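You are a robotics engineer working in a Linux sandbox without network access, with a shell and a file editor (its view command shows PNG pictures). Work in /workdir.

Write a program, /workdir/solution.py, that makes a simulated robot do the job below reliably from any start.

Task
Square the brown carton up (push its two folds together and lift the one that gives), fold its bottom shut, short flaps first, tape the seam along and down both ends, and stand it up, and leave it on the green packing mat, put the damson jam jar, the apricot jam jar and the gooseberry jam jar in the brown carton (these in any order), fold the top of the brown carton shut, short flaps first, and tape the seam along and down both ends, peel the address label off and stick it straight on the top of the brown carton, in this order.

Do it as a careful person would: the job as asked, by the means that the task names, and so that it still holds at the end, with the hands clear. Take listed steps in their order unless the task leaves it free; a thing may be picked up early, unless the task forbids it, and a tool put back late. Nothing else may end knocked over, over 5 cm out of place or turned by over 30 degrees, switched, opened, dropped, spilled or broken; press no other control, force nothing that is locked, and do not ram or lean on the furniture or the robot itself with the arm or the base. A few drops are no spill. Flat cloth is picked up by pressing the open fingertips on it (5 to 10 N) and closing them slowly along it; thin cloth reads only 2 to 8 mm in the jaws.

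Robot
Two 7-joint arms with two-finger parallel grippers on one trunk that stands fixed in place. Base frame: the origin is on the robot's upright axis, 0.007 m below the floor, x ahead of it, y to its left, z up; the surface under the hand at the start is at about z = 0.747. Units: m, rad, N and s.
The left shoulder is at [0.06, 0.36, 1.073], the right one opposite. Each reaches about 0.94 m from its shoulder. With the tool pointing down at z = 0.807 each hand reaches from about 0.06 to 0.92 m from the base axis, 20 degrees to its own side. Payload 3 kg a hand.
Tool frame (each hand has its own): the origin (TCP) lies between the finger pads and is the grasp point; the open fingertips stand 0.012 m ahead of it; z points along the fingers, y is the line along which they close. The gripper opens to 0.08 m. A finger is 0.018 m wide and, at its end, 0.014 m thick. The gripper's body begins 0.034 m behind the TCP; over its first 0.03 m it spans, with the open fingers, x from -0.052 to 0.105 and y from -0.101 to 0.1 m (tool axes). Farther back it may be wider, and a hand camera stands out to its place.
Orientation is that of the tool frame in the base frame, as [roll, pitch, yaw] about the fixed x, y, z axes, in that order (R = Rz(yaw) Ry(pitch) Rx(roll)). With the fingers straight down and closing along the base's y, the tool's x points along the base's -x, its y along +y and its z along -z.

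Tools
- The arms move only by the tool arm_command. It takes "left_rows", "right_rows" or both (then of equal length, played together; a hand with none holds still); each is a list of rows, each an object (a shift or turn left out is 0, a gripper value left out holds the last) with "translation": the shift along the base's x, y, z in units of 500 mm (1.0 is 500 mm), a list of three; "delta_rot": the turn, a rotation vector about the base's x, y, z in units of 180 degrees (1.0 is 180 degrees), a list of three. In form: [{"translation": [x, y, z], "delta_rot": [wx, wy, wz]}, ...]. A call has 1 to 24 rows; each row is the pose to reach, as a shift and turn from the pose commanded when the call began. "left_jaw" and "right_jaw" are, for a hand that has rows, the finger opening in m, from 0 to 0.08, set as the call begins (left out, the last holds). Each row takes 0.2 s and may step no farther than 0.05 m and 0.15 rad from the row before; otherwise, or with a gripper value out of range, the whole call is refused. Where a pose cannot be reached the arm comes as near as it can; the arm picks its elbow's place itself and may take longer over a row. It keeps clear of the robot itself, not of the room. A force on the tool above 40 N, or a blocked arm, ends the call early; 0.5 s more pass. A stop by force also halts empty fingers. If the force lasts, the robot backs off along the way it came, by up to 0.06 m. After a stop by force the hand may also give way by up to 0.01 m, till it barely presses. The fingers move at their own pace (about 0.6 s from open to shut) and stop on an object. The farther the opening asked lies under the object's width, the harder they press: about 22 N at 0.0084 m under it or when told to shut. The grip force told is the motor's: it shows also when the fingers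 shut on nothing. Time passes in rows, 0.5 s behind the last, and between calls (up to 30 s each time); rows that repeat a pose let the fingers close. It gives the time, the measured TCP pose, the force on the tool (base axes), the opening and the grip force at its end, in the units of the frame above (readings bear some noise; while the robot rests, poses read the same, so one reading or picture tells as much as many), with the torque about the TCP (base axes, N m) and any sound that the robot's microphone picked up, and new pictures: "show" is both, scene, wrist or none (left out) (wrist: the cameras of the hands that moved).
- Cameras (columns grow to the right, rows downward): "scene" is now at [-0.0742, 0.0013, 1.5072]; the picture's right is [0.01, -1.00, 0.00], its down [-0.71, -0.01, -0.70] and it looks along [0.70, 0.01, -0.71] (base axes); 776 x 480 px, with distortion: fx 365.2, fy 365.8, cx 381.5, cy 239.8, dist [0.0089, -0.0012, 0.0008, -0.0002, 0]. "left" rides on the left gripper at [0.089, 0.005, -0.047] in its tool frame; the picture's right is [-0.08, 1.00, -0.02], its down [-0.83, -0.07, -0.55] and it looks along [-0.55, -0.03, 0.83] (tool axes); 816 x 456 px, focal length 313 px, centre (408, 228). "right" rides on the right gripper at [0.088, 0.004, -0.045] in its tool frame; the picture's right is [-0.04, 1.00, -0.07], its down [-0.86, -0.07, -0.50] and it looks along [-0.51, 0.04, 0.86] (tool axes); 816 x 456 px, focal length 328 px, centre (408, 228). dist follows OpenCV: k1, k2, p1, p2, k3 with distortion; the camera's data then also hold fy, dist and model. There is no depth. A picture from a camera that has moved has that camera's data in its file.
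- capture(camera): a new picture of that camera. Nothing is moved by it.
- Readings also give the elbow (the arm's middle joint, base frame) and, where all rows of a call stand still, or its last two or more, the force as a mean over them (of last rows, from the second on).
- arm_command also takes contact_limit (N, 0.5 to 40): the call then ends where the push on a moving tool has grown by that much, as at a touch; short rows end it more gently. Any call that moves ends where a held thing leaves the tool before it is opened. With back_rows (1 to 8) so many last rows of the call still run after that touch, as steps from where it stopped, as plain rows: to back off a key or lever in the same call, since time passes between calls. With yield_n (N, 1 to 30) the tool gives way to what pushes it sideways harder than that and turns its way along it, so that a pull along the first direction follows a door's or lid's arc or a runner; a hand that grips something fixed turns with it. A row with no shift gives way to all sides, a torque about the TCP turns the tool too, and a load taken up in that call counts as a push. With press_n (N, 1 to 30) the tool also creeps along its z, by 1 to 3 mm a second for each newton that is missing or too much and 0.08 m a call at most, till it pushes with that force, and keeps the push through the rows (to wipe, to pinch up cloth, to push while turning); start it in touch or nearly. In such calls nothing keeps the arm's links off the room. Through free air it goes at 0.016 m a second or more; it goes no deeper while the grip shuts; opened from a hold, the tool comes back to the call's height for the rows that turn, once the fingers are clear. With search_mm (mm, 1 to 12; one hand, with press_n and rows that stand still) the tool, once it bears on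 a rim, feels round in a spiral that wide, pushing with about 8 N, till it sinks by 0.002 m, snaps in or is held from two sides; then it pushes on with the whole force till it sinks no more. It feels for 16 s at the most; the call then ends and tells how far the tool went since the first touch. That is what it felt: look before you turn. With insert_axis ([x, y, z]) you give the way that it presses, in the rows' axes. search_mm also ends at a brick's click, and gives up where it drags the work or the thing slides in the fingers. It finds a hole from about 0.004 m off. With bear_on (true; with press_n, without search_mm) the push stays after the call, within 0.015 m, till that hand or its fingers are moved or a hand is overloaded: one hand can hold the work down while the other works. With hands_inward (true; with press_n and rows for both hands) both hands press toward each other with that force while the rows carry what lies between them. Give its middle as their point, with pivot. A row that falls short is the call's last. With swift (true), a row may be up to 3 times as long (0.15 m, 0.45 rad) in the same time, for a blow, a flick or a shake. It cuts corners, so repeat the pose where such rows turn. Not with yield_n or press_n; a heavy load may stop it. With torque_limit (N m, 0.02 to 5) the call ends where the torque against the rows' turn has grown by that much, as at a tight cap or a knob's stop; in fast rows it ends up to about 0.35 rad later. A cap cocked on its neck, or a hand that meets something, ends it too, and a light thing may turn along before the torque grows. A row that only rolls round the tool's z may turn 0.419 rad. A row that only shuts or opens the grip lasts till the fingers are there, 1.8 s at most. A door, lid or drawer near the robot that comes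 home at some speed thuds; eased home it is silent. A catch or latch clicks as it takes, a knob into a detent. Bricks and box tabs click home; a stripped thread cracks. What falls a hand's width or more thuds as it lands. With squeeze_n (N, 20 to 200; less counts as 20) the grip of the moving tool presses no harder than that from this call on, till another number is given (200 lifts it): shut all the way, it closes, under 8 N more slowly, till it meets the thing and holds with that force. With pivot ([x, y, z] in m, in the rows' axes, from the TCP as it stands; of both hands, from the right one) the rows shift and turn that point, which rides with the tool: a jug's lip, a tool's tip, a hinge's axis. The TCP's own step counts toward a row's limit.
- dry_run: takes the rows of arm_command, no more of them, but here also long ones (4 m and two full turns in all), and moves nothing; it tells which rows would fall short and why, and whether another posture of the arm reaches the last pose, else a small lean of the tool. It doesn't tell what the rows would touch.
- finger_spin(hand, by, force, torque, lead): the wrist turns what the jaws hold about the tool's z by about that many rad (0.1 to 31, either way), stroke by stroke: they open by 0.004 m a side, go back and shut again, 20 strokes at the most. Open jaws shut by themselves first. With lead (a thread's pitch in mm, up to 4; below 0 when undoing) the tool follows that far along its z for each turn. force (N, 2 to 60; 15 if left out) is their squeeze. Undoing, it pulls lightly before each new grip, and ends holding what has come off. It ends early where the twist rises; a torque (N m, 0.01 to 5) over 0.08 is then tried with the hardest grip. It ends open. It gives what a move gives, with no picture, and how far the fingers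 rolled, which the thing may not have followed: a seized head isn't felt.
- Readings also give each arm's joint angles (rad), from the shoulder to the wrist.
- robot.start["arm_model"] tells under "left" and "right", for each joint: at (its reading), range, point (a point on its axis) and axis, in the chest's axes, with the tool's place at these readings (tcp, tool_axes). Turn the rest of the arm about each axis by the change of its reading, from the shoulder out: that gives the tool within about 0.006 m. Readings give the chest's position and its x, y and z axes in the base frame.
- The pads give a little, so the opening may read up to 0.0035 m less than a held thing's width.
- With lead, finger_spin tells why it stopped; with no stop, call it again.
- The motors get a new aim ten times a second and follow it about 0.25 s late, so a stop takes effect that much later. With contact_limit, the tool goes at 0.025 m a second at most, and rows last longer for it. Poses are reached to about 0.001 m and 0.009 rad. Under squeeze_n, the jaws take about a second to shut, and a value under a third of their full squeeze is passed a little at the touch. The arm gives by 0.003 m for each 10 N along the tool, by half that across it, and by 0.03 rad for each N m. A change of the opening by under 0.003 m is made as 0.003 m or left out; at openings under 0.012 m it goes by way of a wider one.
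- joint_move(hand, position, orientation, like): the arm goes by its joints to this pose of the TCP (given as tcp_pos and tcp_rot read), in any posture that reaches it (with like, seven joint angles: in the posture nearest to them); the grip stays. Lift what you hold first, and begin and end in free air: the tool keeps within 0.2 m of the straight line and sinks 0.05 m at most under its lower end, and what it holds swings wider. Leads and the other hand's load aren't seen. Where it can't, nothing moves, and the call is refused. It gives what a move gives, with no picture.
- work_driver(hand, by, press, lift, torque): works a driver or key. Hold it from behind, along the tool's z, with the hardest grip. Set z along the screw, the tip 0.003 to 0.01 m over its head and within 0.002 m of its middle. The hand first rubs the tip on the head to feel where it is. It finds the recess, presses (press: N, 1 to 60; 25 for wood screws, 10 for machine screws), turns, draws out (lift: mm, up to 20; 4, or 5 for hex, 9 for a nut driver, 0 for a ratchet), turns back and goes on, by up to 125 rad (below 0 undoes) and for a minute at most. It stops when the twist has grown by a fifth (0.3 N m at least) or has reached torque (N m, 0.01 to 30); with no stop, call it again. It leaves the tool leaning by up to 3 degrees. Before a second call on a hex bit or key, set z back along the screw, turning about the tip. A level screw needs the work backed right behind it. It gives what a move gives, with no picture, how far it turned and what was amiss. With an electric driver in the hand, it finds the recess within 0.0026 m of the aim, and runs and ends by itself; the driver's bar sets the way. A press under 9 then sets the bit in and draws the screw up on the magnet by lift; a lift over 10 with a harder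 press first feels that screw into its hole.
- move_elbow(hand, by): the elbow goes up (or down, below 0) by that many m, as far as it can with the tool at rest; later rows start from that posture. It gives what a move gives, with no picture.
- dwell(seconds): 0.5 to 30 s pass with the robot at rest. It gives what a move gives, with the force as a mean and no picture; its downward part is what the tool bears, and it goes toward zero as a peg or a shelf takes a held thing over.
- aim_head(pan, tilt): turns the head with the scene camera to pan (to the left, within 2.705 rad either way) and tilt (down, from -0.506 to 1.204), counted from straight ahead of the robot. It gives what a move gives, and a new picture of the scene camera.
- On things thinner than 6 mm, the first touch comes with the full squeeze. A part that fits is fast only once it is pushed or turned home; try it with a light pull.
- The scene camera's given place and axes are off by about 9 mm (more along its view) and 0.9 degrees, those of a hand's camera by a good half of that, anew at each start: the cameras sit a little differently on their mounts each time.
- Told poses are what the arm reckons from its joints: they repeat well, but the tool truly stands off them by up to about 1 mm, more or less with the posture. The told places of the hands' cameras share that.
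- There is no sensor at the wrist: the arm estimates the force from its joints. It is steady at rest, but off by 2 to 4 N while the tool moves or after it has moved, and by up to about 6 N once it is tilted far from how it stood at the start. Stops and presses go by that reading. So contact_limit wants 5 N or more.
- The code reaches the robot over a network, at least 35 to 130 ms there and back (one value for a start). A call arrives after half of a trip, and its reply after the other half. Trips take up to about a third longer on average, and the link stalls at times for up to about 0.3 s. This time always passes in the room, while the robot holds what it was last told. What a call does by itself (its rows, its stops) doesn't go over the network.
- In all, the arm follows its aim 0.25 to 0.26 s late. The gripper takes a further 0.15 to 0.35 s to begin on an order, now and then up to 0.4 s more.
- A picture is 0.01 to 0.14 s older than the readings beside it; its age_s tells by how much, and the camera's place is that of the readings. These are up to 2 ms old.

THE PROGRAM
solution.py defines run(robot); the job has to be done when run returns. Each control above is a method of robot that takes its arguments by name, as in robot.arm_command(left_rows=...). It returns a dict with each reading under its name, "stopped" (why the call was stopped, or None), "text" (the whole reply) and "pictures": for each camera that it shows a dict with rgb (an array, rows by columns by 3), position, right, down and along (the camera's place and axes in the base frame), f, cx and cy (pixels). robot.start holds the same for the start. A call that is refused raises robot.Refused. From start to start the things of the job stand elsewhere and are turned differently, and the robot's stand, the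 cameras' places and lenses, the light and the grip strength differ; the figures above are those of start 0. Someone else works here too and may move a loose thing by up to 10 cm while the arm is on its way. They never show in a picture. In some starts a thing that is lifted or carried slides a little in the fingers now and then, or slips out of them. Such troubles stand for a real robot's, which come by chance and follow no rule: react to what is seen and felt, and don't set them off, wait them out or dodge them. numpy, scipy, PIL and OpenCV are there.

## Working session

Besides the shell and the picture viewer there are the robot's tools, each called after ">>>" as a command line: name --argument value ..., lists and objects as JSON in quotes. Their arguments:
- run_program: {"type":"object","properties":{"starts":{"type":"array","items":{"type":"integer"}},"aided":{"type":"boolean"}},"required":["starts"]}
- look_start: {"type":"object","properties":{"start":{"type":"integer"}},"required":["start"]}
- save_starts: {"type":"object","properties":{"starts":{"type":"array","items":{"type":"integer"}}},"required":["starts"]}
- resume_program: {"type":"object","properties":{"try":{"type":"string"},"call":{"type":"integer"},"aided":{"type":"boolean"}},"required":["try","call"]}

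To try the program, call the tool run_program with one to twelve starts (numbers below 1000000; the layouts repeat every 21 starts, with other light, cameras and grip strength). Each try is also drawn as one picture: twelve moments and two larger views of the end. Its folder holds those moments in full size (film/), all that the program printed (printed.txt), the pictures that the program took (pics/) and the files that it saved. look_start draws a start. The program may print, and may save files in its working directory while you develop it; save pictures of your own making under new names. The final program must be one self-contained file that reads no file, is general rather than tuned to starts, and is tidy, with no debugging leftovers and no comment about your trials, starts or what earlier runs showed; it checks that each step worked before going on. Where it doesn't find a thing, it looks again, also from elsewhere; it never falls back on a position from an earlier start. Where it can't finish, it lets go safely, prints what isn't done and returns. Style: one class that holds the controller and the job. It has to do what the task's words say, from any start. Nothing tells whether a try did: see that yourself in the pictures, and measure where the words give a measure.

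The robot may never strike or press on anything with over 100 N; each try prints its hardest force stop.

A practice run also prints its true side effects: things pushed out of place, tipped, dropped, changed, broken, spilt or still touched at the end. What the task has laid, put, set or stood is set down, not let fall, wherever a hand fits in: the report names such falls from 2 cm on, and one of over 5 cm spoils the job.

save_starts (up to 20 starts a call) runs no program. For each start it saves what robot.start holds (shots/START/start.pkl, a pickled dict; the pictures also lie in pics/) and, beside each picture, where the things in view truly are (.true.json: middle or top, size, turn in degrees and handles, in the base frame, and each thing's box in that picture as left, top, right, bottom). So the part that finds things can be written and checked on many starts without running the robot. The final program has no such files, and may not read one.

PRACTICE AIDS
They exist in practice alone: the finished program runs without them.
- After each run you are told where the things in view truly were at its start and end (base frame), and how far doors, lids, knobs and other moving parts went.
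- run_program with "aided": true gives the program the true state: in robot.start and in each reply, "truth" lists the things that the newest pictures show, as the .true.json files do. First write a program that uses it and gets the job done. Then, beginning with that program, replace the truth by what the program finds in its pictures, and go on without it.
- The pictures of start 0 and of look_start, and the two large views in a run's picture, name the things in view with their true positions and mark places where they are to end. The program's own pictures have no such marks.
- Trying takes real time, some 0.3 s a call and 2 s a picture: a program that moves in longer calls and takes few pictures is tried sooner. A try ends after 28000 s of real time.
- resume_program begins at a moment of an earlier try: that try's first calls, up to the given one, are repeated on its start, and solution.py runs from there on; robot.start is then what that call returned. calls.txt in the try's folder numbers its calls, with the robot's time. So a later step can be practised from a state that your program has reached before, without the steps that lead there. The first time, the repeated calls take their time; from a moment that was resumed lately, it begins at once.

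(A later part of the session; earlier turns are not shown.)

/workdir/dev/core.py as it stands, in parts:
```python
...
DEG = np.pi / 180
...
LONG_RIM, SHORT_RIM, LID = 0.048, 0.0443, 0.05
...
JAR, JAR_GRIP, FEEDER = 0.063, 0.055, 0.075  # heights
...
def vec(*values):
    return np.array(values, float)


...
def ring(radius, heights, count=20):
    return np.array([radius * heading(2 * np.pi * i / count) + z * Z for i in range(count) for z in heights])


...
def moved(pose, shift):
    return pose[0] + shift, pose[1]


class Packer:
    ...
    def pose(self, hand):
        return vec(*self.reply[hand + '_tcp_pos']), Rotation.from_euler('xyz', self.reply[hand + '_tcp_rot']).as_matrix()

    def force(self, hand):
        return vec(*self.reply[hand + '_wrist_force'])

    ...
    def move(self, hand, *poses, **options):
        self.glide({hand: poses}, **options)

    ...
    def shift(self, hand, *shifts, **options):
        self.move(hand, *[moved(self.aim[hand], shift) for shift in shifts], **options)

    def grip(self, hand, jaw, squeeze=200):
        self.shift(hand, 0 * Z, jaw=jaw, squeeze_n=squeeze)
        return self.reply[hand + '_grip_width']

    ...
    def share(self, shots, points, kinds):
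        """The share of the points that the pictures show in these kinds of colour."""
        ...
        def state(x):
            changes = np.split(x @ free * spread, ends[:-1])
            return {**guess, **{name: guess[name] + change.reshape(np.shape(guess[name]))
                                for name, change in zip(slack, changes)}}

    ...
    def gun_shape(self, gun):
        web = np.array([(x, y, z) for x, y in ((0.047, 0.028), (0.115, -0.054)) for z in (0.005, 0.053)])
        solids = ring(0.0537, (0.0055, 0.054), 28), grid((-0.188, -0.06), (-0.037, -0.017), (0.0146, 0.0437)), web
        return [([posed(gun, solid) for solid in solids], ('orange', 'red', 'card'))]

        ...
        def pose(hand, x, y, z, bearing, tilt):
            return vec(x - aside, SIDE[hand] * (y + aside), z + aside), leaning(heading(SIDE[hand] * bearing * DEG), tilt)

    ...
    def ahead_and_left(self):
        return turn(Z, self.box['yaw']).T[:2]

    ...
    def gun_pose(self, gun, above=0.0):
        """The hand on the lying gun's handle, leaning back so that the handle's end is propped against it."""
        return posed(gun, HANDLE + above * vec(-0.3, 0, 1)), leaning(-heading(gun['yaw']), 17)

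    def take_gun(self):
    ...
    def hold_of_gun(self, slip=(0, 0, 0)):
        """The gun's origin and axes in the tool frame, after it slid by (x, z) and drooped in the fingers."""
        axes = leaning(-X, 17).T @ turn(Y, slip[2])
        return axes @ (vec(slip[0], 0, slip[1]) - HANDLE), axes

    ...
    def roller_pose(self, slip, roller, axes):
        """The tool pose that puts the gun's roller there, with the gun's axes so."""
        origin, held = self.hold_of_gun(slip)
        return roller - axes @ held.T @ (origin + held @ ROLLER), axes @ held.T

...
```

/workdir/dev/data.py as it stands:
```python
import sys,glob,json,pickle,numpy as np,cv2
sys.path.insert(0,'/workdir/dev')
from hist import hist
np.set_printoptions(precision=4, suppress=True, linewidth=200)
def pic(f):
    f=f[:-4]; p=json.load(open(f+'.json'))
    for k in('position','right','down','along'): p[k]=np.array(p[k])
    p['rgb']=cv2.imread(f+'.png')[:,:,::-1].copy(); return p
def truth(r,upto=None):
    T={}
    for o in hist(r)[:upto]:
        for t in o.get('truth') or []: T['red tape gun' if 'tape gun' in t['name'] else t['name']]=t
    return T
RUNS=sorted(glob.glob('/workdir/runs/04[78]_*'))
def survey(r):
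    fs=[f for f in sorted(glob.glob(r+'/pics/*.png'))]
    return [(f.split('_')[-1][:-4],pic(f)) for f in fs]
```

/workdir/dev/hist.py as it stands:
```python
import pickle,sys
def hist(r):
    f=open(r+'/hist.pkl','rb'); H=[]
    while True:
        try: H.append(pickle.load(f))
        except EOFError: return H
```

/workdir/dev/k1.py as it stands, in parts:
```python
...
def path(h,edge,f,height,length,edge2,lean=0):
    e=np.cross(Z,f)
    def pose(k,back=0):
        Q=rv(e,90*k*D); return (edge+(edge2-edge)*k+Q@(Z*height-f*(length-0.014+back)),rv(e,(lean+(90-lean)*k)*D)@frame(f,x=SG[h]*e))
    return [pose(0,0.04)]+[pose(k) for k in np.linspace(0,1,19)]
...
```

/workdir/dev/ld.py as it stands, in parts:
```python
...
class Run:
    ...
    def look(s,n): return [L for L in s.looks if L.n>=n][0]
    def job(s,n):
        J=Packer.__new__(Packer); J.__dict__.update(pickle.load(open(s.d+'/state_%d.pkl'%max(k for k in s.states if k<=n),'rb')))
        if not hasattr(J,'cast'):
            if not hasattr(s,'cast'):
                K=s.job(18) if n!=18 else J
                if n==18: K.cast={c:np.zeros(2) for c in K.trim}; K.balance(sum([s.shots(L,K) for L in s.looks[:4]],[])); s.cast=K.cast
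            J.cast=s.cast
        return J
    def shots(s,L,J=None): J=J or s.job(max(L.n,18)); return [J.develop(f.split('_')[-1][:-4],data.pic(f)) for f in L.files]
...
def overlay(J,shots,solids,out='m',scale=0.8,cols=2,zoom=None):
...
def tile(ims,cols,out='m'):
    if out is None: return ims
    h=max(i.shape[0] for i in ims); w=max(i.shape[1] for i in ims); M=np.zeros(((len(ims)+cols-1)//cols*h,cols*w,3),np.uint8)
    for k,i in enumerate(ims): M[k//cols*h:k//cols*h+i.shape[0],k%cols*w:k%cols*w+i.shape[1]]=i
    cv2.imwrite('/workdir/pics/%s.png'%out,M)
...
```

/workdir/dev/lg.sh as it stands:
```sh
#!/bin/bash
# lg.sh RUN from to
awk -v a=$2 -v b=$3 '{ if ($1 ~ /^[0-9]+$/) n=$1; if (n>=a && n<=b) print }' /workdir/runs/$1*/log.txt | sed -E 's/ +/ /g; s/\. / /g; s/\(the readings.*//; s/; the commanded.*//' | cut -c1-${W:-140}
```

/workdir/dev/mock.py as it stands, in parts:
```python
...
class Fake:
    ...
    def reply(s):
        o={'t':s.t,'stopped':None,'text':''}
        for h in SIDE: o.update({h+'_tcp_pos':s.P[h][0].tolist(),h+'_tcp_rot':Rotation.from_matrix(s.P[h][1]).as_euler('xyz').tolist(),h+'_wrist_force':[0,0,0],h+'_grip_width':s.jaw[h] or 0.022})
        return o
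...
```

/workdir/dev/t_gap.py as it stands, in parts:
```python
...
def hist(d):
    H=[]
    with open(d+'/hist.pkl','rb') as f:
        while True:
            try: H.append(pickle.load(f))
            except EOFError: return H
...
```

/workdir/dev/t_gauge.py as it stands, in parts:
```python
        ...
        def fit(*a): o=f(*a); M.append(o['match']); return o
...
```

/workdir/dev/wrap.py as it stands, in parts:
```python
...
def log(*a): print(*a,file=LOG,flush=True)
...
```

View /workdir/pics/m.png

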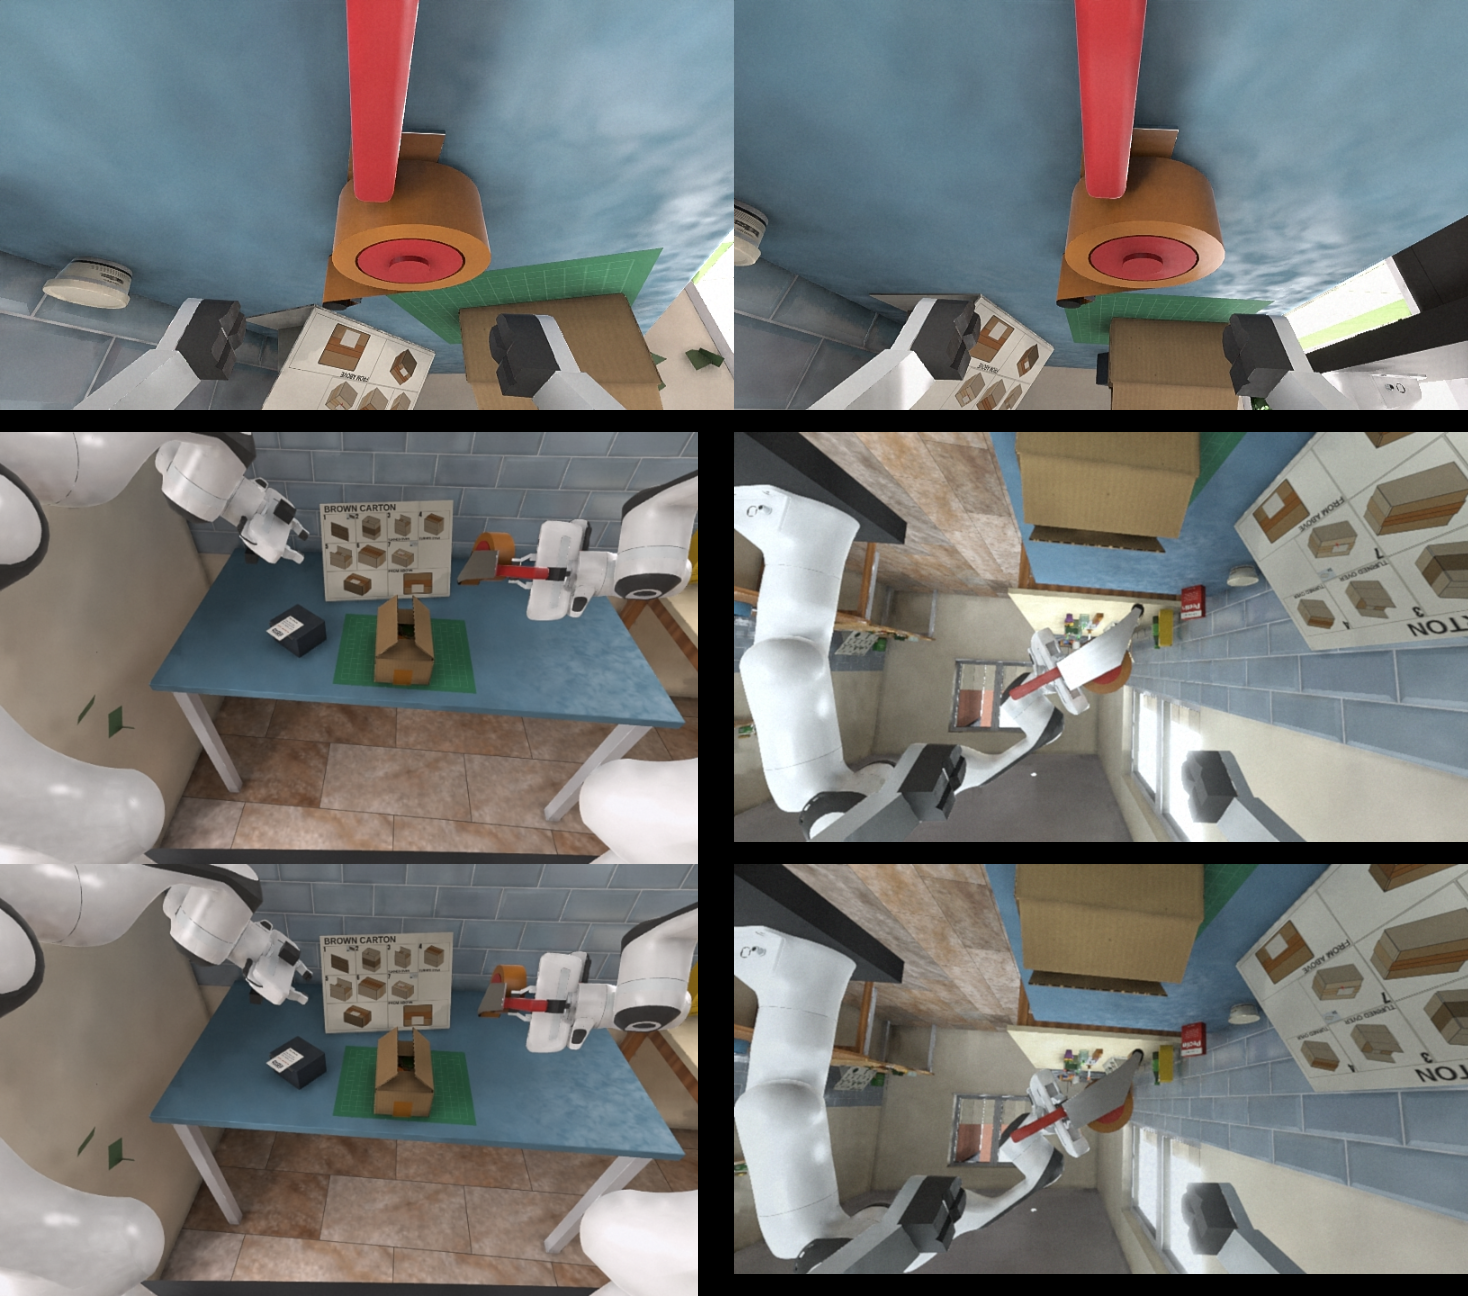

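```bash
cd /workdir/dev; cat t_gauge.py; cat > _t.py <<'E'
from ld import *
R=Run('071_start114')
L=R.look(518); J=R.job(L.n); shots=R.shots(L,J); J.reply=L.reply
place,axes=J.pose('right')
(solids,kinds),=J.gun_shape({'place':0*Z,'yaw':0})
def shape(state):
    origin,held=J.hold_of_gun(state['slip'])
    return [([place+(origin+s@held.T)@axes.T for s in solids],kinds)]
for d in (0,-.1,.1,-.2,.2,.3,.4):
  for z in (0,0.01):
    f=J.fit(shots,shape,{'slip':vec(0,-z,d)},{'slip':vec(.005,.003,.04)},(6,4,3,3))
    print(d,z,f['slip'],round(f['match'],2))
overlay(J,shots,shape({'slip':0*Z})[0][0],scale=1)
E
OMP_NUM_THREADS=1 python _t.py
```

```text
from ld import *
for g in sys.argv[1:]:
  for d in sorted(glob.glob('/workdir/runs/'+g)):
    R=Run(d)
    for L in [L for L in R.looks if L.who=='gauge_gun']:
        J=R.job(L.n); sh=R.shots(L,J); J.reply=L.reply; J.look=lambda *a:sh; J.aim={"left":[0]}; J.move=lambda *a:0; P,A=J.pose('right'); out=[]; f=J.fit; M=[]
        def fit(*a): o=f(*a); M.append(o['match']); return o
        J.fit=fit
        for dx,a in((0,0),(0,-0.12),(0.008,0.06)):
            J.pose=lambda h:(P+dx*A[:,0],A@turn(Y,a)); out.append((J.gauge_gun()*(1000,1000,100)).round().astype(int))
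        print(R.name[-2:],L.n,*out,np.round(M[:5],2))
0 0 [0.    0.    0.029] 0.31
0 0.01 [-0.001 -0.011  0.003] 0.34
-0.1 0 [-0.002  0.001 -0.146] 0.32
-0.1 0.01 [-0.001 -0.01  -0.1  ] 0.33
0.1 0 [-0.002 -0.002  0.092] 0.27
0.1 0.01 [-0.003 -0.011  0.123] 0.36
-0.2 0 [-0.001 -0.001 -0.191] 0.32
-0.2 0.01 [-0.002 -0.009 -0.236] 0.36
0.2 0 [ 0.001 -0.001  0.206] 0.28
0.2 0.01 [ 0.002 -0.015  0.248] 0.45
0.3 0 [ 0.001 -0.003  0.347] 0.36
0.3 0.01 [ 0.002 -0.012  0.312] 0.44
0.4 0 [ 0.002 -0.001  0.41 ] 0.35
0.4 0.01 [ 0.003 -0.009  0.371] 0.4
```

View /workdir/pics/m.png

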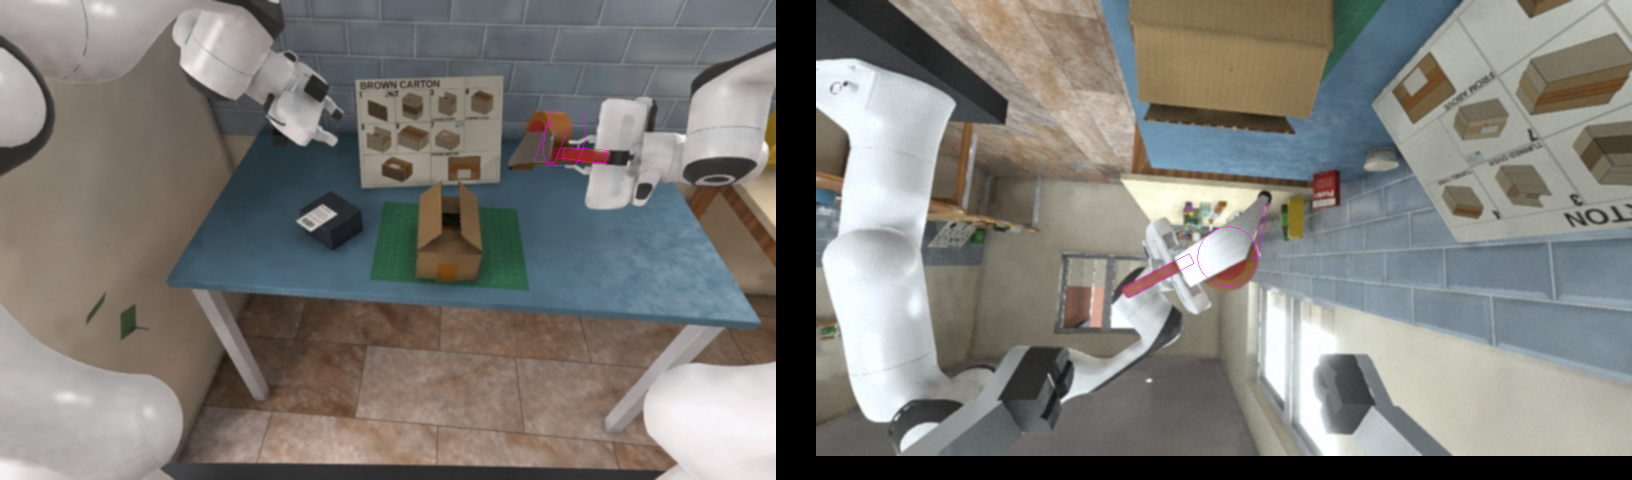

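```bash
cd /workdir/dev; grep -n -A16 "def gauge_gun" src_067/d_job.py; cat > _t.py <<'E'
from ld import *
out=[]
for d in sorted(glob.glob('/workdir/runs/05*')):
    try: R=Run(d)
    except Exception as e: continue
    for L in R.looks:
        if L.reply and 'right_grip_width' in L.reply and 0.018<L.reply['right_grip_width']<0.026:
            out+= [(R.name,L.n,L.who,f) for f in L.files if 'right' in f]
print(out[:10],len(out))
if out: tile([cv2.imread(o[3]) for o in out[:4]],2)
E
OMP_NUM_THREADS=1 python _t.py; cat wrap.py
```

```text
435:    def gauge_gun(self):
436-        """Sees how the gun sits in the hand."""
437-        shots = self.look('scene', 'left')
438-        place, axes = self.pose('right')
439-        (solids, kinds), = self.gun_shape({'place': 0 * Z, 'yaw': 0})
440-
441-        def shape(state):
442-            origin, held = self.hold_of_gun(state['slip'])
443-            return [([place + (origin + solid @ held.T) @ axes.T for solid in solids], kinds)]
444-
445-        fits = [self.fit(shots, shape, {'slip': droop * Z}, {'slip': vec(0.005, 0.003, 0.04)}, (6, 4, 3, 3))
446-                for droop in (0, -0.1, 0.1, -0.2, 0.2)]
447-        seen = max(fits, key=lambda fitted: fitted['match'] * (1 - 1.5 * abs(fitted['slip'][2])))
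448-        return seen['slip'] if seen['match'] > 0.12 else np.zeros(3)
449-
450-    def roller_pose(self, slip, roller, axes):
451-        """The tool pose that puts the gun's roller there, with the gun's axes so."""
[] 0

# ================= development harness =================
import pickle, sys, time, traceback, base64
np.set_printoptions(precision=3, suppress=True, linewidth=200)
LOG=open('log.txt','w')
def log(*a): print(*a,file=LOG,flush=True)
def _pivots(th):
    u=vec(-np.cos(th),np.sin(th),0); n=vec(-np.sin(th),-np.cos(th),0); P={}
    for e,g in(('top',1),('bottom',-1)):
        P['front '+e]=(vec(0,-0.0718,0.048*g),-g*X); P['back '+e]=(vec(0,-0.0682,0.048*g)+0.14*u,g*X)
        P['right '+e]=(vec(-0.1,-0.07,0.0443*g)+0.07*u+0.0018*n,g*u); P['left '+e]=(vec(0.1,-0.07,0.0443*g)+0.07*u-0.0018*n,-g*u)
    return P
class Tap:
    def __init__(s,robot):
        s.r=robot; s.Refused=robot.Refused; s.n=N0; s.T={}; s.fresh=set(); s.t=0; s.cpu=time.process_time()
        s.start=robot.start
        if 'left_tcp_pos' not in s.start: s.start=s.dwell(seconds=0.5)
    def __getattr__(s,name):
        def call(**kw):
            f=sys._getframe(1); chain=[]
            while f:
                n=f.f_code.co_name
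                if n not in('order','glide','move','shift','move_both','attempt','achieve','<lambda>','<listcomp>','<genexpr>','work','run','<module>','step') and f.f_globals is globals(): chain.append((n,f.f_lineno))
                f=f.f_back
            who='<'.join(n for n,_ in chain[:2])+(':%d'%chain[0][1] if chain else '')
            try: o=getattr(s.r,name)(**kw)
            except s.Refused as e:
                log('  !! REFUSED',who,name,kw.get('hand'),np.round(kw.get('position',0),3),str(e)[:200]); raise
            s.n+=1
            if name!='capture': s.fresh=set()
            else:
                for t in o.get('truth') or []: s.T[t['name']]=t; s.fresh.add(t['name'])
            with open('hist.pkl','ab') as f: pickle.dump({**{k:v for k,v in o.items() if k!='pictures'},'who':who,'call':name,'n':s.n},f)
            cpu=time.process_time()-s.cpu; s.cpu+=cpu
            if name not in('capture',) and not who.startswith('look'):
                hs=[h for h in SIDE if h+'_rows' in kw or kw.get('hand')==h or name=='dwell']
                ex=[l for l in o['text'].split('\n') if not l.startswith(('t:','left_','right_','chest','head pan','stops so far')) and 'joints allow' not in l and 'as was asked' not in l]
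                log(s.n,'t%.0f'%o['t'],who,*['%s%s F%s w%.4f'%(h[0].upper(),np.array(o[h+'_tcp_pos']),np.round(o[h+'_wrist_force']).astype(int),o[h+'_grip_width']) for h in hs],*(['~' if all('heard' in l and 'thud' not in l for l in ex) else '!']+ex if ex else []),'cpu %.0f'%cpu if cpu>3 else '')
            return o
        return call
KEYS=('trim','cast','table','felt','jars','spots','parked','box','mat','gun','label','bay','bench')
class Dev(Packer):
    def truebox(s):
        r=s.robot; th=None
        for n,f in(('left',lambda a:a),('right',lambda a:a),('back',lambda a:180-a)):
            if 'brown carton %s wall'%n in r.fresh: th=f(r.T['brown carton %s wall'%n]['now'])*DEG
        if th is None: th=getattr(s,'th',np.pi/2)
        s.th=th; A=[];B=[]
        for k,(p,ax) in _pivots(th).items():
            n='brown carton '+k+' flap'
            if n in r.fresh:
                t=r.T[n]
                for e in(-0.05,0.05): A.append(p+e*ax); B.append(vec(*t['pivot'])+e*vec(*t['axis']))
        if len(A)<6: return
        A=np.array(A);B=np.array(B); R,e=Rotation.align_vectors(B-B.mean(0),A-A.mean(0)); R=R.as_matrix()
        o=B.mean(0)-R@A.mean(0)
        c=o+R@(vec(0,-0.0736,0) if s.box['stance']=='lying' else vec(-0.07*np.cos(th),0.07*np.sin(th)-0.07,0))
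        Q=Rotation.from_matrix(R@STANCES[s.box['stance']][0].T).as_euler('xyz')/DEG
        fl=[[r.T['brown carton %s %s flap'%(w,e)]['now'] if 'brown carton %s %s flap'%(w,e) in r.fresh else np.nan for w in('front','left','back','right')] for e in('bottom','top')]
        log('   TRUE err',((s.box['place']-c)*1000).round(1),'rpy',Q.round(1),'ang %.1f'%(th/DEG),np.round(fl).ravel())
    def show(s,tag):
        b=s.box
        log(s.robot.n,'== %s'%tag,b['stance'],b['place'],'yaw %.1f ang %.1f'%(b['yaw']/DEG,b['angle']/DEG),(b['flaps']/DEG).round().ravel(),'match %.2f'%b.get('match',0))
        s.truebox()
    def save(s):
        pickle.dump({k:getattr(s,k) for k in KEYS},open('state_%d.pkl'%s.robot.n,'wb'))
    def inspect(s,*a,**k):
        Packer.inspect(s,*a,**k); s.show('inspect'); s.save()
    def survey(s):
        Packer.survey(s); s.show('survey')
        for k in('mat','gun','label','bay','bench'): log('   ',k,getattr(s,k)['place'],'%.1f'%(getattr(s,k)['yaw']/DEG),'%.2f'%getattr(s,k).get('match',0))
        log('    jars',[j['place'] for j in s.jars.values()],'spots',list(s.spots.values()))
        s.save()
    def calibrate(s,doubt):
        if s.overview: return Packer.calibrate(s,doubt)
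    def feel_table(s):
        Packer.feel_table(s); log('   felt',s.felt,'true',s.robot.T.get('green packing mat',{}).get('top'))
    def gauge_gun(s):
        o=Packer.gauge_gun(s); log('   slip',o); return o
    def tape_cover(s,*a):
        o=Packer.tape_cover(s,*a); log('   cover',o.round(2)); return o
    def lay_tape(s,*a):
        try: o=Packer.lay_tape(s,*a)
        except InterruptedError as e: log(s.robot.n,'!! SNAG',str(e)[:200]); raise
        log('   cover ends',o); return o
    def home_in(s,hand,name,*a):
        o=Packer.home_in(s,hand,name,*a)
        log('   homed',name,o['place'],'%.1f %.2f'%(o.get('yaw',0)/DEG,o['match']),[(t.get('centre',t.get('top')),t.get('yaw')) for n,t in s.robot.T.items() if name.split()[0] in n and n in s.robot.fresh and 'feeder' not in n]); return o
    def attempt(s,action,*a):
        def act(*a):
            try: action(*a)
            except InterruptedError as e: log(s.robot.n,'!! SNAG',str(e)[:200]); raise
        return Packer.attempt(s,act,*a)
    def steps(s):
        def wrapped(i,name,f):
            def step():
                log(s.robot.n,'#### STEP',i,name); s.save()
                try: f()
                except Exception as e: log('#### FAILED',traceback.format_exc()[-600:]); raise
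            return name,step
        return [wrapped(i,*st) for i,st in enumerate(Packer.steps(s))][FIRST:LAST]
def run(robot):
    d=Dev(Tap(robot))
    if STATE: d.__dict__.update(pickle.loads(base64.b64decode(STATE)))
    if 'custom' in globals(): custom(d)
    else: d.work()
    log(d.robot.n,'#### END t%.0f cpu %.0f'%(d.reply['t'],time.process_time()))
```

```bash
cd /workdir/dev
cat build.py; ls ../runs/071_start114/state_*; cat > x_g.py <<'E'
def custom(d):
    d.gun_home=d.gun
    d.look('right','scene')
    ahead,left=d.ahead_and_left(); top=d.box['place']+LID*Z
    nose=ahead*np.cos(30*DEG)-Z*np.sin(30*DEG)
    P=d.roller_pose(np.zeros(3),top+0.1*ahead+0.1*Z-0.22*left,np.column_stack([nose,np.cross(nose,left),-left]))
    d.move('right',P,step=0.025,swivel=0.1)
    d.look('right','scene')
    d.move('right', d.gun_pose(d.gun, 0.15), step=0.03, swivel=0.1)
    d.move('right', moved(d.gun_pose(d.gun), 0.07 * Z), step=0.02)
    for i in range(20):
        d.shift('right',-0.004*Z)
        if d.force('right')[2]>10: break
    d.look('right','scene')
    d.grip('right', 0.05)
    d.move('right', d.gun_pose(d.gun, 0.17), step=0.02)
    g=d.grasp
    def grasp(*a): g(*a); d.look('right','scene')
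    d.grasp=grasp
    d.take_gun()
    d.look('right','scene')
    d.move('right',P,step=0.025,swivel=0.1)
    d.look('right','scene')
E
```

```text
#!/usr/bin/env python3
"""build.py [final] | [first=N last=N state=run/call extra=file]"""
import sys,base64,glob,py_compile,os
os.chdir('/workdir')
a=dict(x.split('=') if '=' in x else (x,1) for x in sys.argv[1:])
core=''.join(open(f).read() for f in sorted(glob.glob('src/*.py')))
open('dev/core.py','w').write(core)
if 'final' not in a:
    st='';n0=0
    if 'state' in a:
        r,n=a['state'].split('/'); n0=int(n); st=base64.b64encode(open(glob.glob('runs/%s*/state_%s.pkl'%(r,n))[0],'rb').read()).decode()
    core+='\nFIRST,LAST,N0,STATE=%s,%s,%d,%r\n'%(a.get('first',0),a.get('last',None),int(a.get('n0',n0)),st)+open('dev/wrap.py').read()
    if 'extra' in a: core+=open(a['extra']).read()
open('solution.py','w').write(core); py_compile.compile('solution.py',doraise=True); os.system('date'); print(core.count('\n'),'lines')
../runs/071_start114/state_0.pkl
../runs/071_start114/state_106.pkl
../runs/071_start114/state_140.pkl
../runs/071_start114/state_158.pkl
../runs/071_start114/state_174.pkl
../runs/071_start114/state_18.pkl
../runs/071_start114/state_190.pkl
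../runs/071_start114/state_205.pkl
../runs/071_start114/state_219.pkl
../runs/071_start114/state_298.pkl
../runs/071_start114/state_316.pkl
../runs/071_start114/state_332.pkl
../runs/071_start114/state_347.pkl
../runs/071_start114/state_361.pkl
../runs/071_start114/state_379.pkl
../runs/071_start114/state_405.pkl
../runs/071_start114/state_431.pkl
../runs/071_start114/state_457.pkl
../runs/071_start114/state_484.pkl
../runs/071_start114/state_600.pkl
../runs/071_start114/state_64.pkl
../runs/071_start114/state_673.pkl
../runs/071_start114/state_706.pkl
../runs/071_start114/state_724.pkl
../runs/071_start114/state_85.pkl
```

```bash
cd /workdir/dev; cp -r ../src src_071; ./build.py state=071_start114/484 n0=514 extra=dev/x_g.py
```

```text
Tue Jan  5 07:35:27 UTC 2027
1527 lines
```

>>> resume_program --try "071_start114" --call 514

```text
start 114: the program ran to its end; ended at 878 s after 49 calls; force stops 0; side effects: jam gun is still touched; picture: runs/072_start114/film.png
truly, at the start (base frame, m): brown carton middle [0.683, -0.007, 0.74], turned -84.0 degrees; green packing mat top [0.713, -0.11, 0.738], turned -94.0 degrees; damson jam jar middle [0.548, -0.326, 0.77], turned -116.0 degrees; brown carton inside top [0.641, -0.012, 0.812], turned -84.0 degrees; apricot jam jar middle [0.641, -0.34, 0.77], turned -97.0 degrees; gooseberry jam jar middle [0.726, -0.354, 0.77], turned 58.0 degrees; address label middle [0.719, 0.229, 0.814], turned -131.0 degrees; label feeder middle [0.748, 0.203, 0.776], turned -131.0 degrees; brown carton left bottom flap middle [0.6, 0.014, 0.747], turned to 0.0 degrees (shut 90.0, open 0.0); brown carton left wall middle [0.68, 0.023, 0.747], turned to 2.0 degrees (shut 90.0, open 0.0); brown carton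 front bottom flap middle [0.6, -0.016, 0.74], turned to 0.0 degrees (shut 90.0, open 0.0); brown carton right bottom flap middle [0.621, -0.185, 0.743], turned to -0.0 degrees (shut 90.0, open 0.0); brown carton back bottom flap middle [0.614, -0.155, 0.749], turned to 0.0 degrees (shut 90.0, open 0.0); brown carton left top flap middle [0.759, 0.031, 0.747], turned to 0.0 degrees (shut 90.0, open 0.0); brown carton front top flap middle [0.766, 0.002, 0.74], turned to 0.0 degrees (shut 90.0, open 0.0); red tape gun middle [0.715, -0.502, 0.767], turned 58.0 degrees
truly, at the end (base frame, m): brown carton middle [0.685, -0.028, 0.788], turned -3.0 degrees; green packing mat top [0.713, -0.11, 0.738], turned -94.0 degrees; brown carton inside top [0.681, -0.099, 0.746], turned -3.0 degrees; apricot jam jar middle [0.682, -0.081, 0.773], turned -67.0 degrees; gooseberry jam jar middle [0.729, -0.121, 0.777], turned 86.0 degrees; address label middle [0.719, 0.229, 0.814], turned -131.0 degrees; red tape gun middle [0.672, -0.318, 1.054], turned -1.0 degrees; brown carton back top flap middle [0.678, -0.146, 0.862], turned to 45.4 degrees (shut 90.0, open 0.0); brown carton back wall middle [0.677, -0.171, 0.788], turned to 89.8 degrees (shut 90.0, open 0.0); brown carton front top flap middle [0.684, -0.053, 0.861], turned to 45.7 degrees (shut 90.0, open 0.0); brown carton left top flap middle [0.615, -0.096, 0.835], turned to 86.5 degrees (shut 90.0, open 0.0); brown carton right top flap middle [0.747, -0.103, 0.835], turned to 86.5 degrees (shut 90.0, open 0.0); label feeder middle [0.748, 0.203, 0.776], turned -131.0 degrees; brown carton left wall middle [0.579, -0.094, 0.788], turned to 90.2 degrees (shut 90.0, open 0.0); brown carton back bottom flap middle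 [0.678, -0.136, 0.74], turned to 90.1 degrees (shut 90.0, open 0.0); brown carton right wall middle [0.782, -0.105, 0.788], turned to 90.2 degrees (shut 90.0, open 0.0)
truly, parts that move: brown carton left bottom flap turns from 90 (shut) to 0 (open) degrees: 0 at the start, 0 to 153.6 on the way, 89.7 at the end; brown carton left wall turns from 90 (shut) to 0 (open) degrees: 2 at the start, 2 to 135 on the way, 90.2 at the end; brown carton front bottom flap turns from 90 (shut) to 0 (open) degrees: 0 at the start, 0 to 90.5 on the way, 90.1 at the end; brown carton right bottom flap turns from 90 (shut) to 0 (open) degrees: -0 at the start, -0 to 147.6 on the way, 89.7 at the end; brown carton back bottom flap turns from 90 (shut) to 0 (open) degrees: 0 at the start, -0.1 to 90.5 on the way, 90.1 at the end; brown carton left top flap turns from 90 (shut) to 0 (open) degrees: 0 at the start, -106 to 90 on the way, 86.5 at the end; brown carton front top flap turns from 90 (shut) to 0 (open) degrees: 0 at the start, -104 to 90.3 on the way, 45.7 at the end; brown carton back wall turns from 90 (shut) to 0 (open) degrees: 178 at the start, 45 to 178 on the way, 89.8 at the end
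```

```bash
cd /workdir/dev; W=110 ./lg.sh 072 514 600 | grep -v wait; cat > _t.py <<'E'
from ld import *
R=Run('072_start114')
fs=[L.files[0] for L in R.looks if L.who!='home_in']
tile([cv2.resize(cv2.imread(f),None,fx=.8,fy=.8) for f in fs],2)
E
OMP_NUM_THREADS=1 python _t.py
```

```text
518 t830 custom:1511 R[ 0.638 -0.332 1.052] F[-1 -1 -4] w0.0218 
519 t831 custom:1511 R[ 0.633 -0.319 1.058] F[ 1 -2 -3] w0.0218 
523 t838 custom:1513 R[ 0.687 -0.58 0.919] F[ 0 0 -3] w0.0218 
524 t839 custom:1514 R[ 0.711 -0.542 0.84 ] F[-1 -1 -2] w0.0218 
525 t840 custom:1516 R[ 0.711 -0.542 0.836] F[ 0 -2 -2] w0.0218 
526 t841 custom:1516 R[ 0.711 -0.542 0.831] F[ 0 -2 -3] w0.0218 
527 t841 custom:1516 R[ 0.71 -0.542 0.828] F[-1 0 0] w0.0218 
528 t842 custom:1516 R[ 0.71 -0.542 0.824] F[ 0 -1 1] w0.0218 
529 t843 custom:1516 R[ 0.711 -0.542 0.82 ] F[-1 -1 0] w0.0218 
530 t844 custom:1516 R[ 0.711 -0.542 0.816] F[-1 -2 2] w0.0218 
531 t844 custom:1516 R[ 0.711 -0.542 0.812] F[ 0 -1 0] w0.0218 
532 t845 custom:1516 R[ 0.71 -0.542 0.807] F[ 0 -1 0] w0.0218 
533 t846 custom:1516 R[ 0.711 -0.542 0.804] F[ 0 -1 0] w0.0218 
534 t847 custom:1516 R[ 0.711 -0.542 0.8 ] F[-1 -1 2] w0.0218 
535 t847 custom:1516 R[ 0.711 -0.542 0.796] F[-1 -3 0] w0.0220 
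536 t848 custom:1516 R[ 0.711 -0.542 0.792] F[-1 0 0] w0.0218 
537 t849 custom:1516 R[ 0.711 -0.542 0.79 ] F[2 0 3] w0.0218 
538 t850 custom:1516 R[ 0.711 -0.542 0.79 ] F[-3 1 12] w0.0218 
542 t853 grip<custom:204 R[ 0.711 -0.542 0.79 ] F[0 0 2] w0.0499 
543 t856 custom:1520 R[ 0.684 -0.585 0.939] F[ 0 -1 0] w0.0499 
544 t856 swing<hover:260 R[ 0.685 -0.582 0.929] F[-2 0 2] w0.0499 
545 t858 hover<home_in:1077 R[ 0.695 -0.567 0.868] F[-1 -1 1] w0.0799 
 homed tape gun [ 0.724 -0.47 0.739] 58.5 0.62 []
549 t861 take_gun<custom:1081 R[ 0.705 -0.552 0.798] F[-1 -1 1] w0.0499 
550 t863 take_gun<custom:1082 R[ 0.71 -0.544 0.768] F[ 0 -2 2] w0.0499 
551 t865 grip<grasp:204 R[ 0.71 -0.544 0.768] F[ 1 -2 2] w0.0220 
555 t868 take_gun<custom:1084 R[ 0.71 -0.544 0.788] F[-1 0 -4] w0.0220 
556 t870 take_gun<custom:1085 R[ 0.686 -0.583 0.918] F[ 0 -1 -5] w0.0220 
560 t877 custom:1526 R[ 0.632 -0.319 1.057] F[ 0 -2 -2] w0.0220 
563 #### END t878 cpu 4
```

View /workdir/pics/m.png

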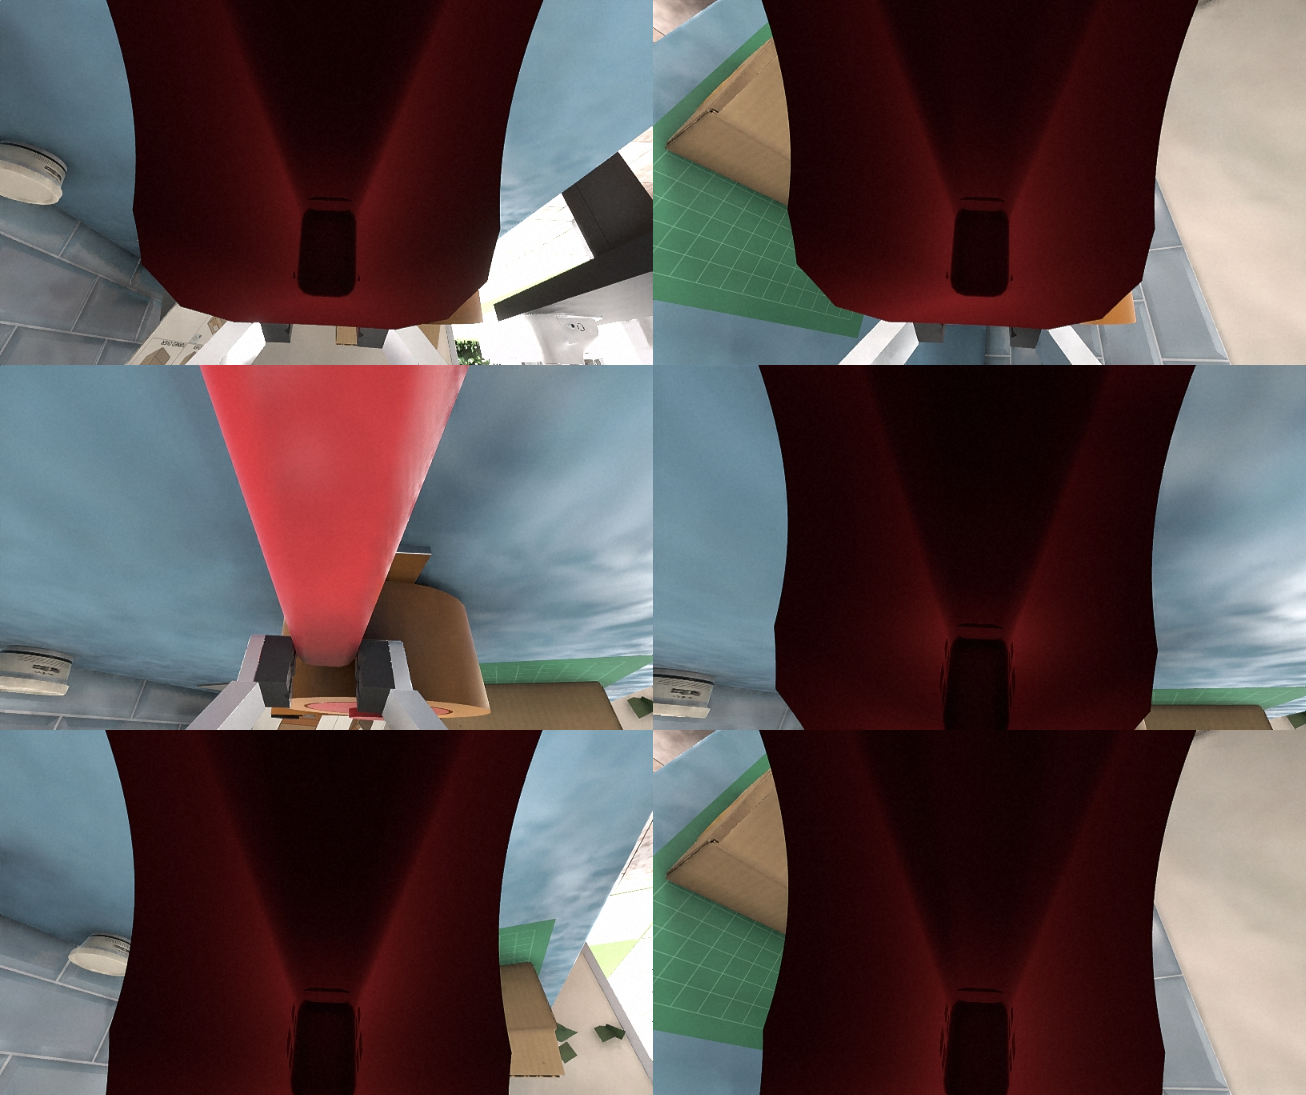

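```bash
cd /workdir/dev; cat > _t.py <<'E'
from ld import *
n=0
for d in sorted(glob.glob('/workdir/runs/0[567][0-9]_*')):
    if os.path.basename(d)[:3] not in('059','064','067','068','069','071'): continue
    H=[o for o in hist(d) if o['call']!='capture']; ev=[]
    for i,o in enumerate(H):
        w=o['who']
        if 'left the tool' in str(o['stopped']): ev.append('OUT %s@%d'%(w.split(':')[0],o['n']))
        if i+1<len(H) and H[i+1]['who'].startswith(('grip<return_gun','grip<park_jar','grip<load_jar')):
            f=o['right_wrist_force'][2]-H[i-1]['right_wrist_force'][2]; n+=w.startswith('return')
            if f>9: ev.append('%s@%d F%.0f'%(w.split('<')[0],o['n'],o['right_wrist_force'][2]))
        if w.startswith(('take_gun','lay_tape','return')) and 0.0232<o['right_grip_width']<0.03: ev.append('wide %s@%d'%(w.split('<')[0],o['n']))
    t=open(d+'/log.txt').read()
    if 'ends False' in t: ev.append('endsFalse x%d'%t.count('ends False'))
    if ev: print(os.path.basename(d),ev)
print(n)
E
OMP_NUM_THREADS=1 python _t.py
```

```text
059_start66 ['wide lay_tape@555', 'endsFalse x1']
059_start73 ['endsFalse x1']
064_start71 ['OUT take_gun<act@210']
064_start74 ['endsFalse x1']
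064_start75 ['endsFalse x1']
064_start76 ['OUT lift_jar<load_jar@393']
064_start80 ['wide lay_tape@577', 'endsFalse x2']
064_start81 ['endsFalse x3']
064_start82 ['endsFalse x1']
067_start84 ['load_jar@343 F11']
067_start85 ['load_jar@416 F11']
067_start93 ['OUT lift_jar<park_jar@26']
068_start104 ['wide lay_tape@514', 'endsFalse x1']
069_start119 ['park_jar@55 F9']
069_start120 ['OUT lift_jar<load_jar@397']
071_start108 ['load_jar@354 F10']
071_start109 ['load_jar@352 F8']
071_start114 ['OUT take_gun<act@494', 'wide take_gun@513', 'return_gun@591 F25', 'endsFalse x1']
071_start116 ['OUT roll<press_on@226']
071_start121 ['OUT lift_jar<park_jar@39']
071_start123 ['OUT take_gun<act@212', 'load_jar@393 F9']
071_start136 ['load_jar@358 F12']
134
```

```bash
cd /workdir/dev; cat > _t.py <<'E'
from ld import *
for d in sorted(glob.glob('/workdir/runs/071_*'))+sorted(glob.glob('/workdir/runs/069_*')):
    R=Run(d)
    for L in [L for L in R.looks if L.who=='gauge_gun']:
        J=R.job(L.n); shots=R.shots(L,J); J.reply=L.reply; place,axes=J.pose('right')
        (solids,kinds),=J.gun_shape({'place':0*Z,'yaw':0})
        def P(slip,s):
            origin,held=J.hold_of_gun(slip); return place+(origin+s@held.T)@axes.T
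        shape=lambda state:[([P(state['slip'],s) for s in solids],kinds)]
        fam=vec(0,-0.09,1)
        fs=[J.fit(shots,shape,{'slip':k*fam},{'slip':vec(.005,.003,.04)},(6,4,3,3)) for k in (0,.1,.2)]
        rim=ring(0.05,np.linspace(0.007,0.052,10),28); rim=rim[rim[:,1]>0.03]
        ks=np.arange(-0.3,0.31,0.02)
        sh=[J.share(shots[:1],P(k*fam,rim),['orange','red']) for k in ks]
        print(R.name[-3:],L.n,*['%.2f/%.2f'%(f['slip'][2],f['match']) for f in fs],'| %.2f %.2f at0 %.2f'%(ks[np.argmax(sh)],max(sh),sh[15]))
E
OMP_NUM_THREADS=1 python _t.py
```

```text
108 215 -0.00/0.50 0.03/0.42 0.20/0.26 | -0.06 0.59 at0 0.53
108 460 -0.00/0.52 0.03/0.41 0.20/0.30 | -0.06 0.78 at0 0.77
109 196 -0.00/0.48 0.08/0.32 0.20/0.28 | -0.10 0.57 at0 0.52
109 457 -0.00/0.53 0.09/0.36 0.18/0.31 | -0.10 0.57 at0 0.53
111 200 -0.00/0.51 0.04/0.46 0.20/0.32 | -0.04 0.54 at0 0.52
111 463 -0.01/0.50 0.06/0.34 0.20/0.29 | -0.06 0.60 at0 0.59
113 219 -0.01/0.45 0.08/0.32 0.18/0.30 | -0.04 0.51 at0 0.51
113 467 -0.01/0.52 0.07/0.40 0.19/0.29 | -0.02 0.55 at0 0.53
114 234 0.02/0.52 0.05/0.44 0.19/0.25 | -0.04 0.65 at0 0.64
114 520 0.03/0.31 0.12/0.35 0.22/0.53 | 0.22 0.68 at0 0.38
114 615 0.02/0.55 0.04/0.48 0.19/0.32 | -0.04 0.70 at0 0.68
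116 219 -0.01/0.49 0.04/0.32 0.21/0.27 | -0.10 0.37 at0 0.34
120 216 0.01/0.50 0.03/0.48 0.19/0.30 | -0.04 0.54 at0 0.48
120 479 0.00/0.53 0.04/0.45 0.19/0.32 | -0.06 0.51 at0 0.49
121 206 -0.00/0.38 0.07/0.24 0.21/0.22 | -0.10 0.39 at0 0.37
121 466 -0.01/0.42 0.08/0.20 0.20/0.25 | -0.12 0.41 at0 0.31
123 237 -0.01/0.43 0.10/0.25 0.21/0.23 | -0.06 0.27 at0 0.26
123 499 -0.01/0.50 0.08/0.29 0.20/0.28 | -0.12 0.25 at0 0.23
125 192 -0.00/0.47 0.06/0.27 0.20/0.23 | -0.10 0.42 at0 0.40
125 448 -0.01/0.49 0.06/0.30 0.20/0.27 | -0.04 0.53 at0 0.49
136 204 -0.01/0.49 0.04/0.37 0.20/0.30 | -0.04 0.22 at0 0.21
136 464 -0.01/0.55 0.04/0.41 0.20/0.29 | -0.06 0.34 at0 0.32
141 218 -0.01/0.53 0.09/0.32 0.20/0.26 | -0.08 0.58 at0 0.53
141 480 -0.01/0.53 0.09/0.31 0.20/0.28 | -0.08 0.60 at0 0.57
105 200 0.00/0.52 0.02/0.45 0.20/0.30 | -0.04 0.58 at0 0.54
105 445 -0.00/0.53 0.02/0.46 0.19/0.30 | -0.08 0.60 at0 0.57
107 221 -0.00/0.47 0.07/0.31 0.20/0.30 | -0.08 0.42 at0 0.39
107 489 -0.01/0.47 0.08/0.28 0.18/0.25 | -0.06 0.48 at0 0.47
110 194 0.01/0.52 0.07/0.39 0.19/0.32 | -0.02 0.44 at0 0.41
110 452 0.01/0.52 0.09/0.36 0.19/0.33 | -0.04 0.15 at0 0.13
115 209 0.01/0.51 0.06/0.42 0.21/0.34 | -0.12 0.48 at0 0.40
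115 487 0.00/0.54 0.08/0.46 0.18/0.33 | -0.06 0.56 at0 0.48
117 196 -0.00/0.49 0.03/0.44 0.20/0.33 | -0.06 0.67 at0 0.60
117 456 -0.01/0.51 0.03/0.43 0.20/0.29 | -0.06 0.69 at0 0.65
118 217 -0.00/0.47 0.06/0.30 0.20/0.26 | -0.04 0.51 at0 0.49
118 479 -0.01/0.49 0.09/0.29 0.20/0.24 | -0.14 0.57 at0 0.44
119 221 0.02/0.50 0.04/0.43 0.22/0.28 | 0.00 0.65 at0 0.65
119 482 0.02/0.47 0.05/0.31 0.21/0.26 | -0.08 0.34 at0 0.31
120 218 0.01/0.53 0.04/0.48 0.20/0.32 | -0.04 0.52 at0 0.51
122 199 -0.01/0.53 0.05/0.40 0.20/0.30 | -0.06 0.62 at0 0.60
122 468 -0.00/0.53 0.05/0.41 0.20/0.30 | -0.02 0.75 at0 0.73
124 196 -0.00/0.49 0.01/0.44 0.22/0.27 | -0.06 0.61 at0 0.57
124 456 -0.01/0.52 0.02/0.46 0.18/0.25 | -0.04 0.62 at0 0.60
127 195 -0.00/0.47 0.03/0.36 0.19/0.29 | -0.06 0.54 at0 0.51
127 456 -0.00/0.48 0.03/0.34 0.20/0.28 | -0.04 0.58 at0 0.53
133 225 0.00/0.49 0.07/0.30 0.21/0.28 | -0.04 0.58 at0 0.55
133 488 -0.01/0.50 0.09/0.33 0.18/0.29 | -0.04 0.58 at0 0.55
```

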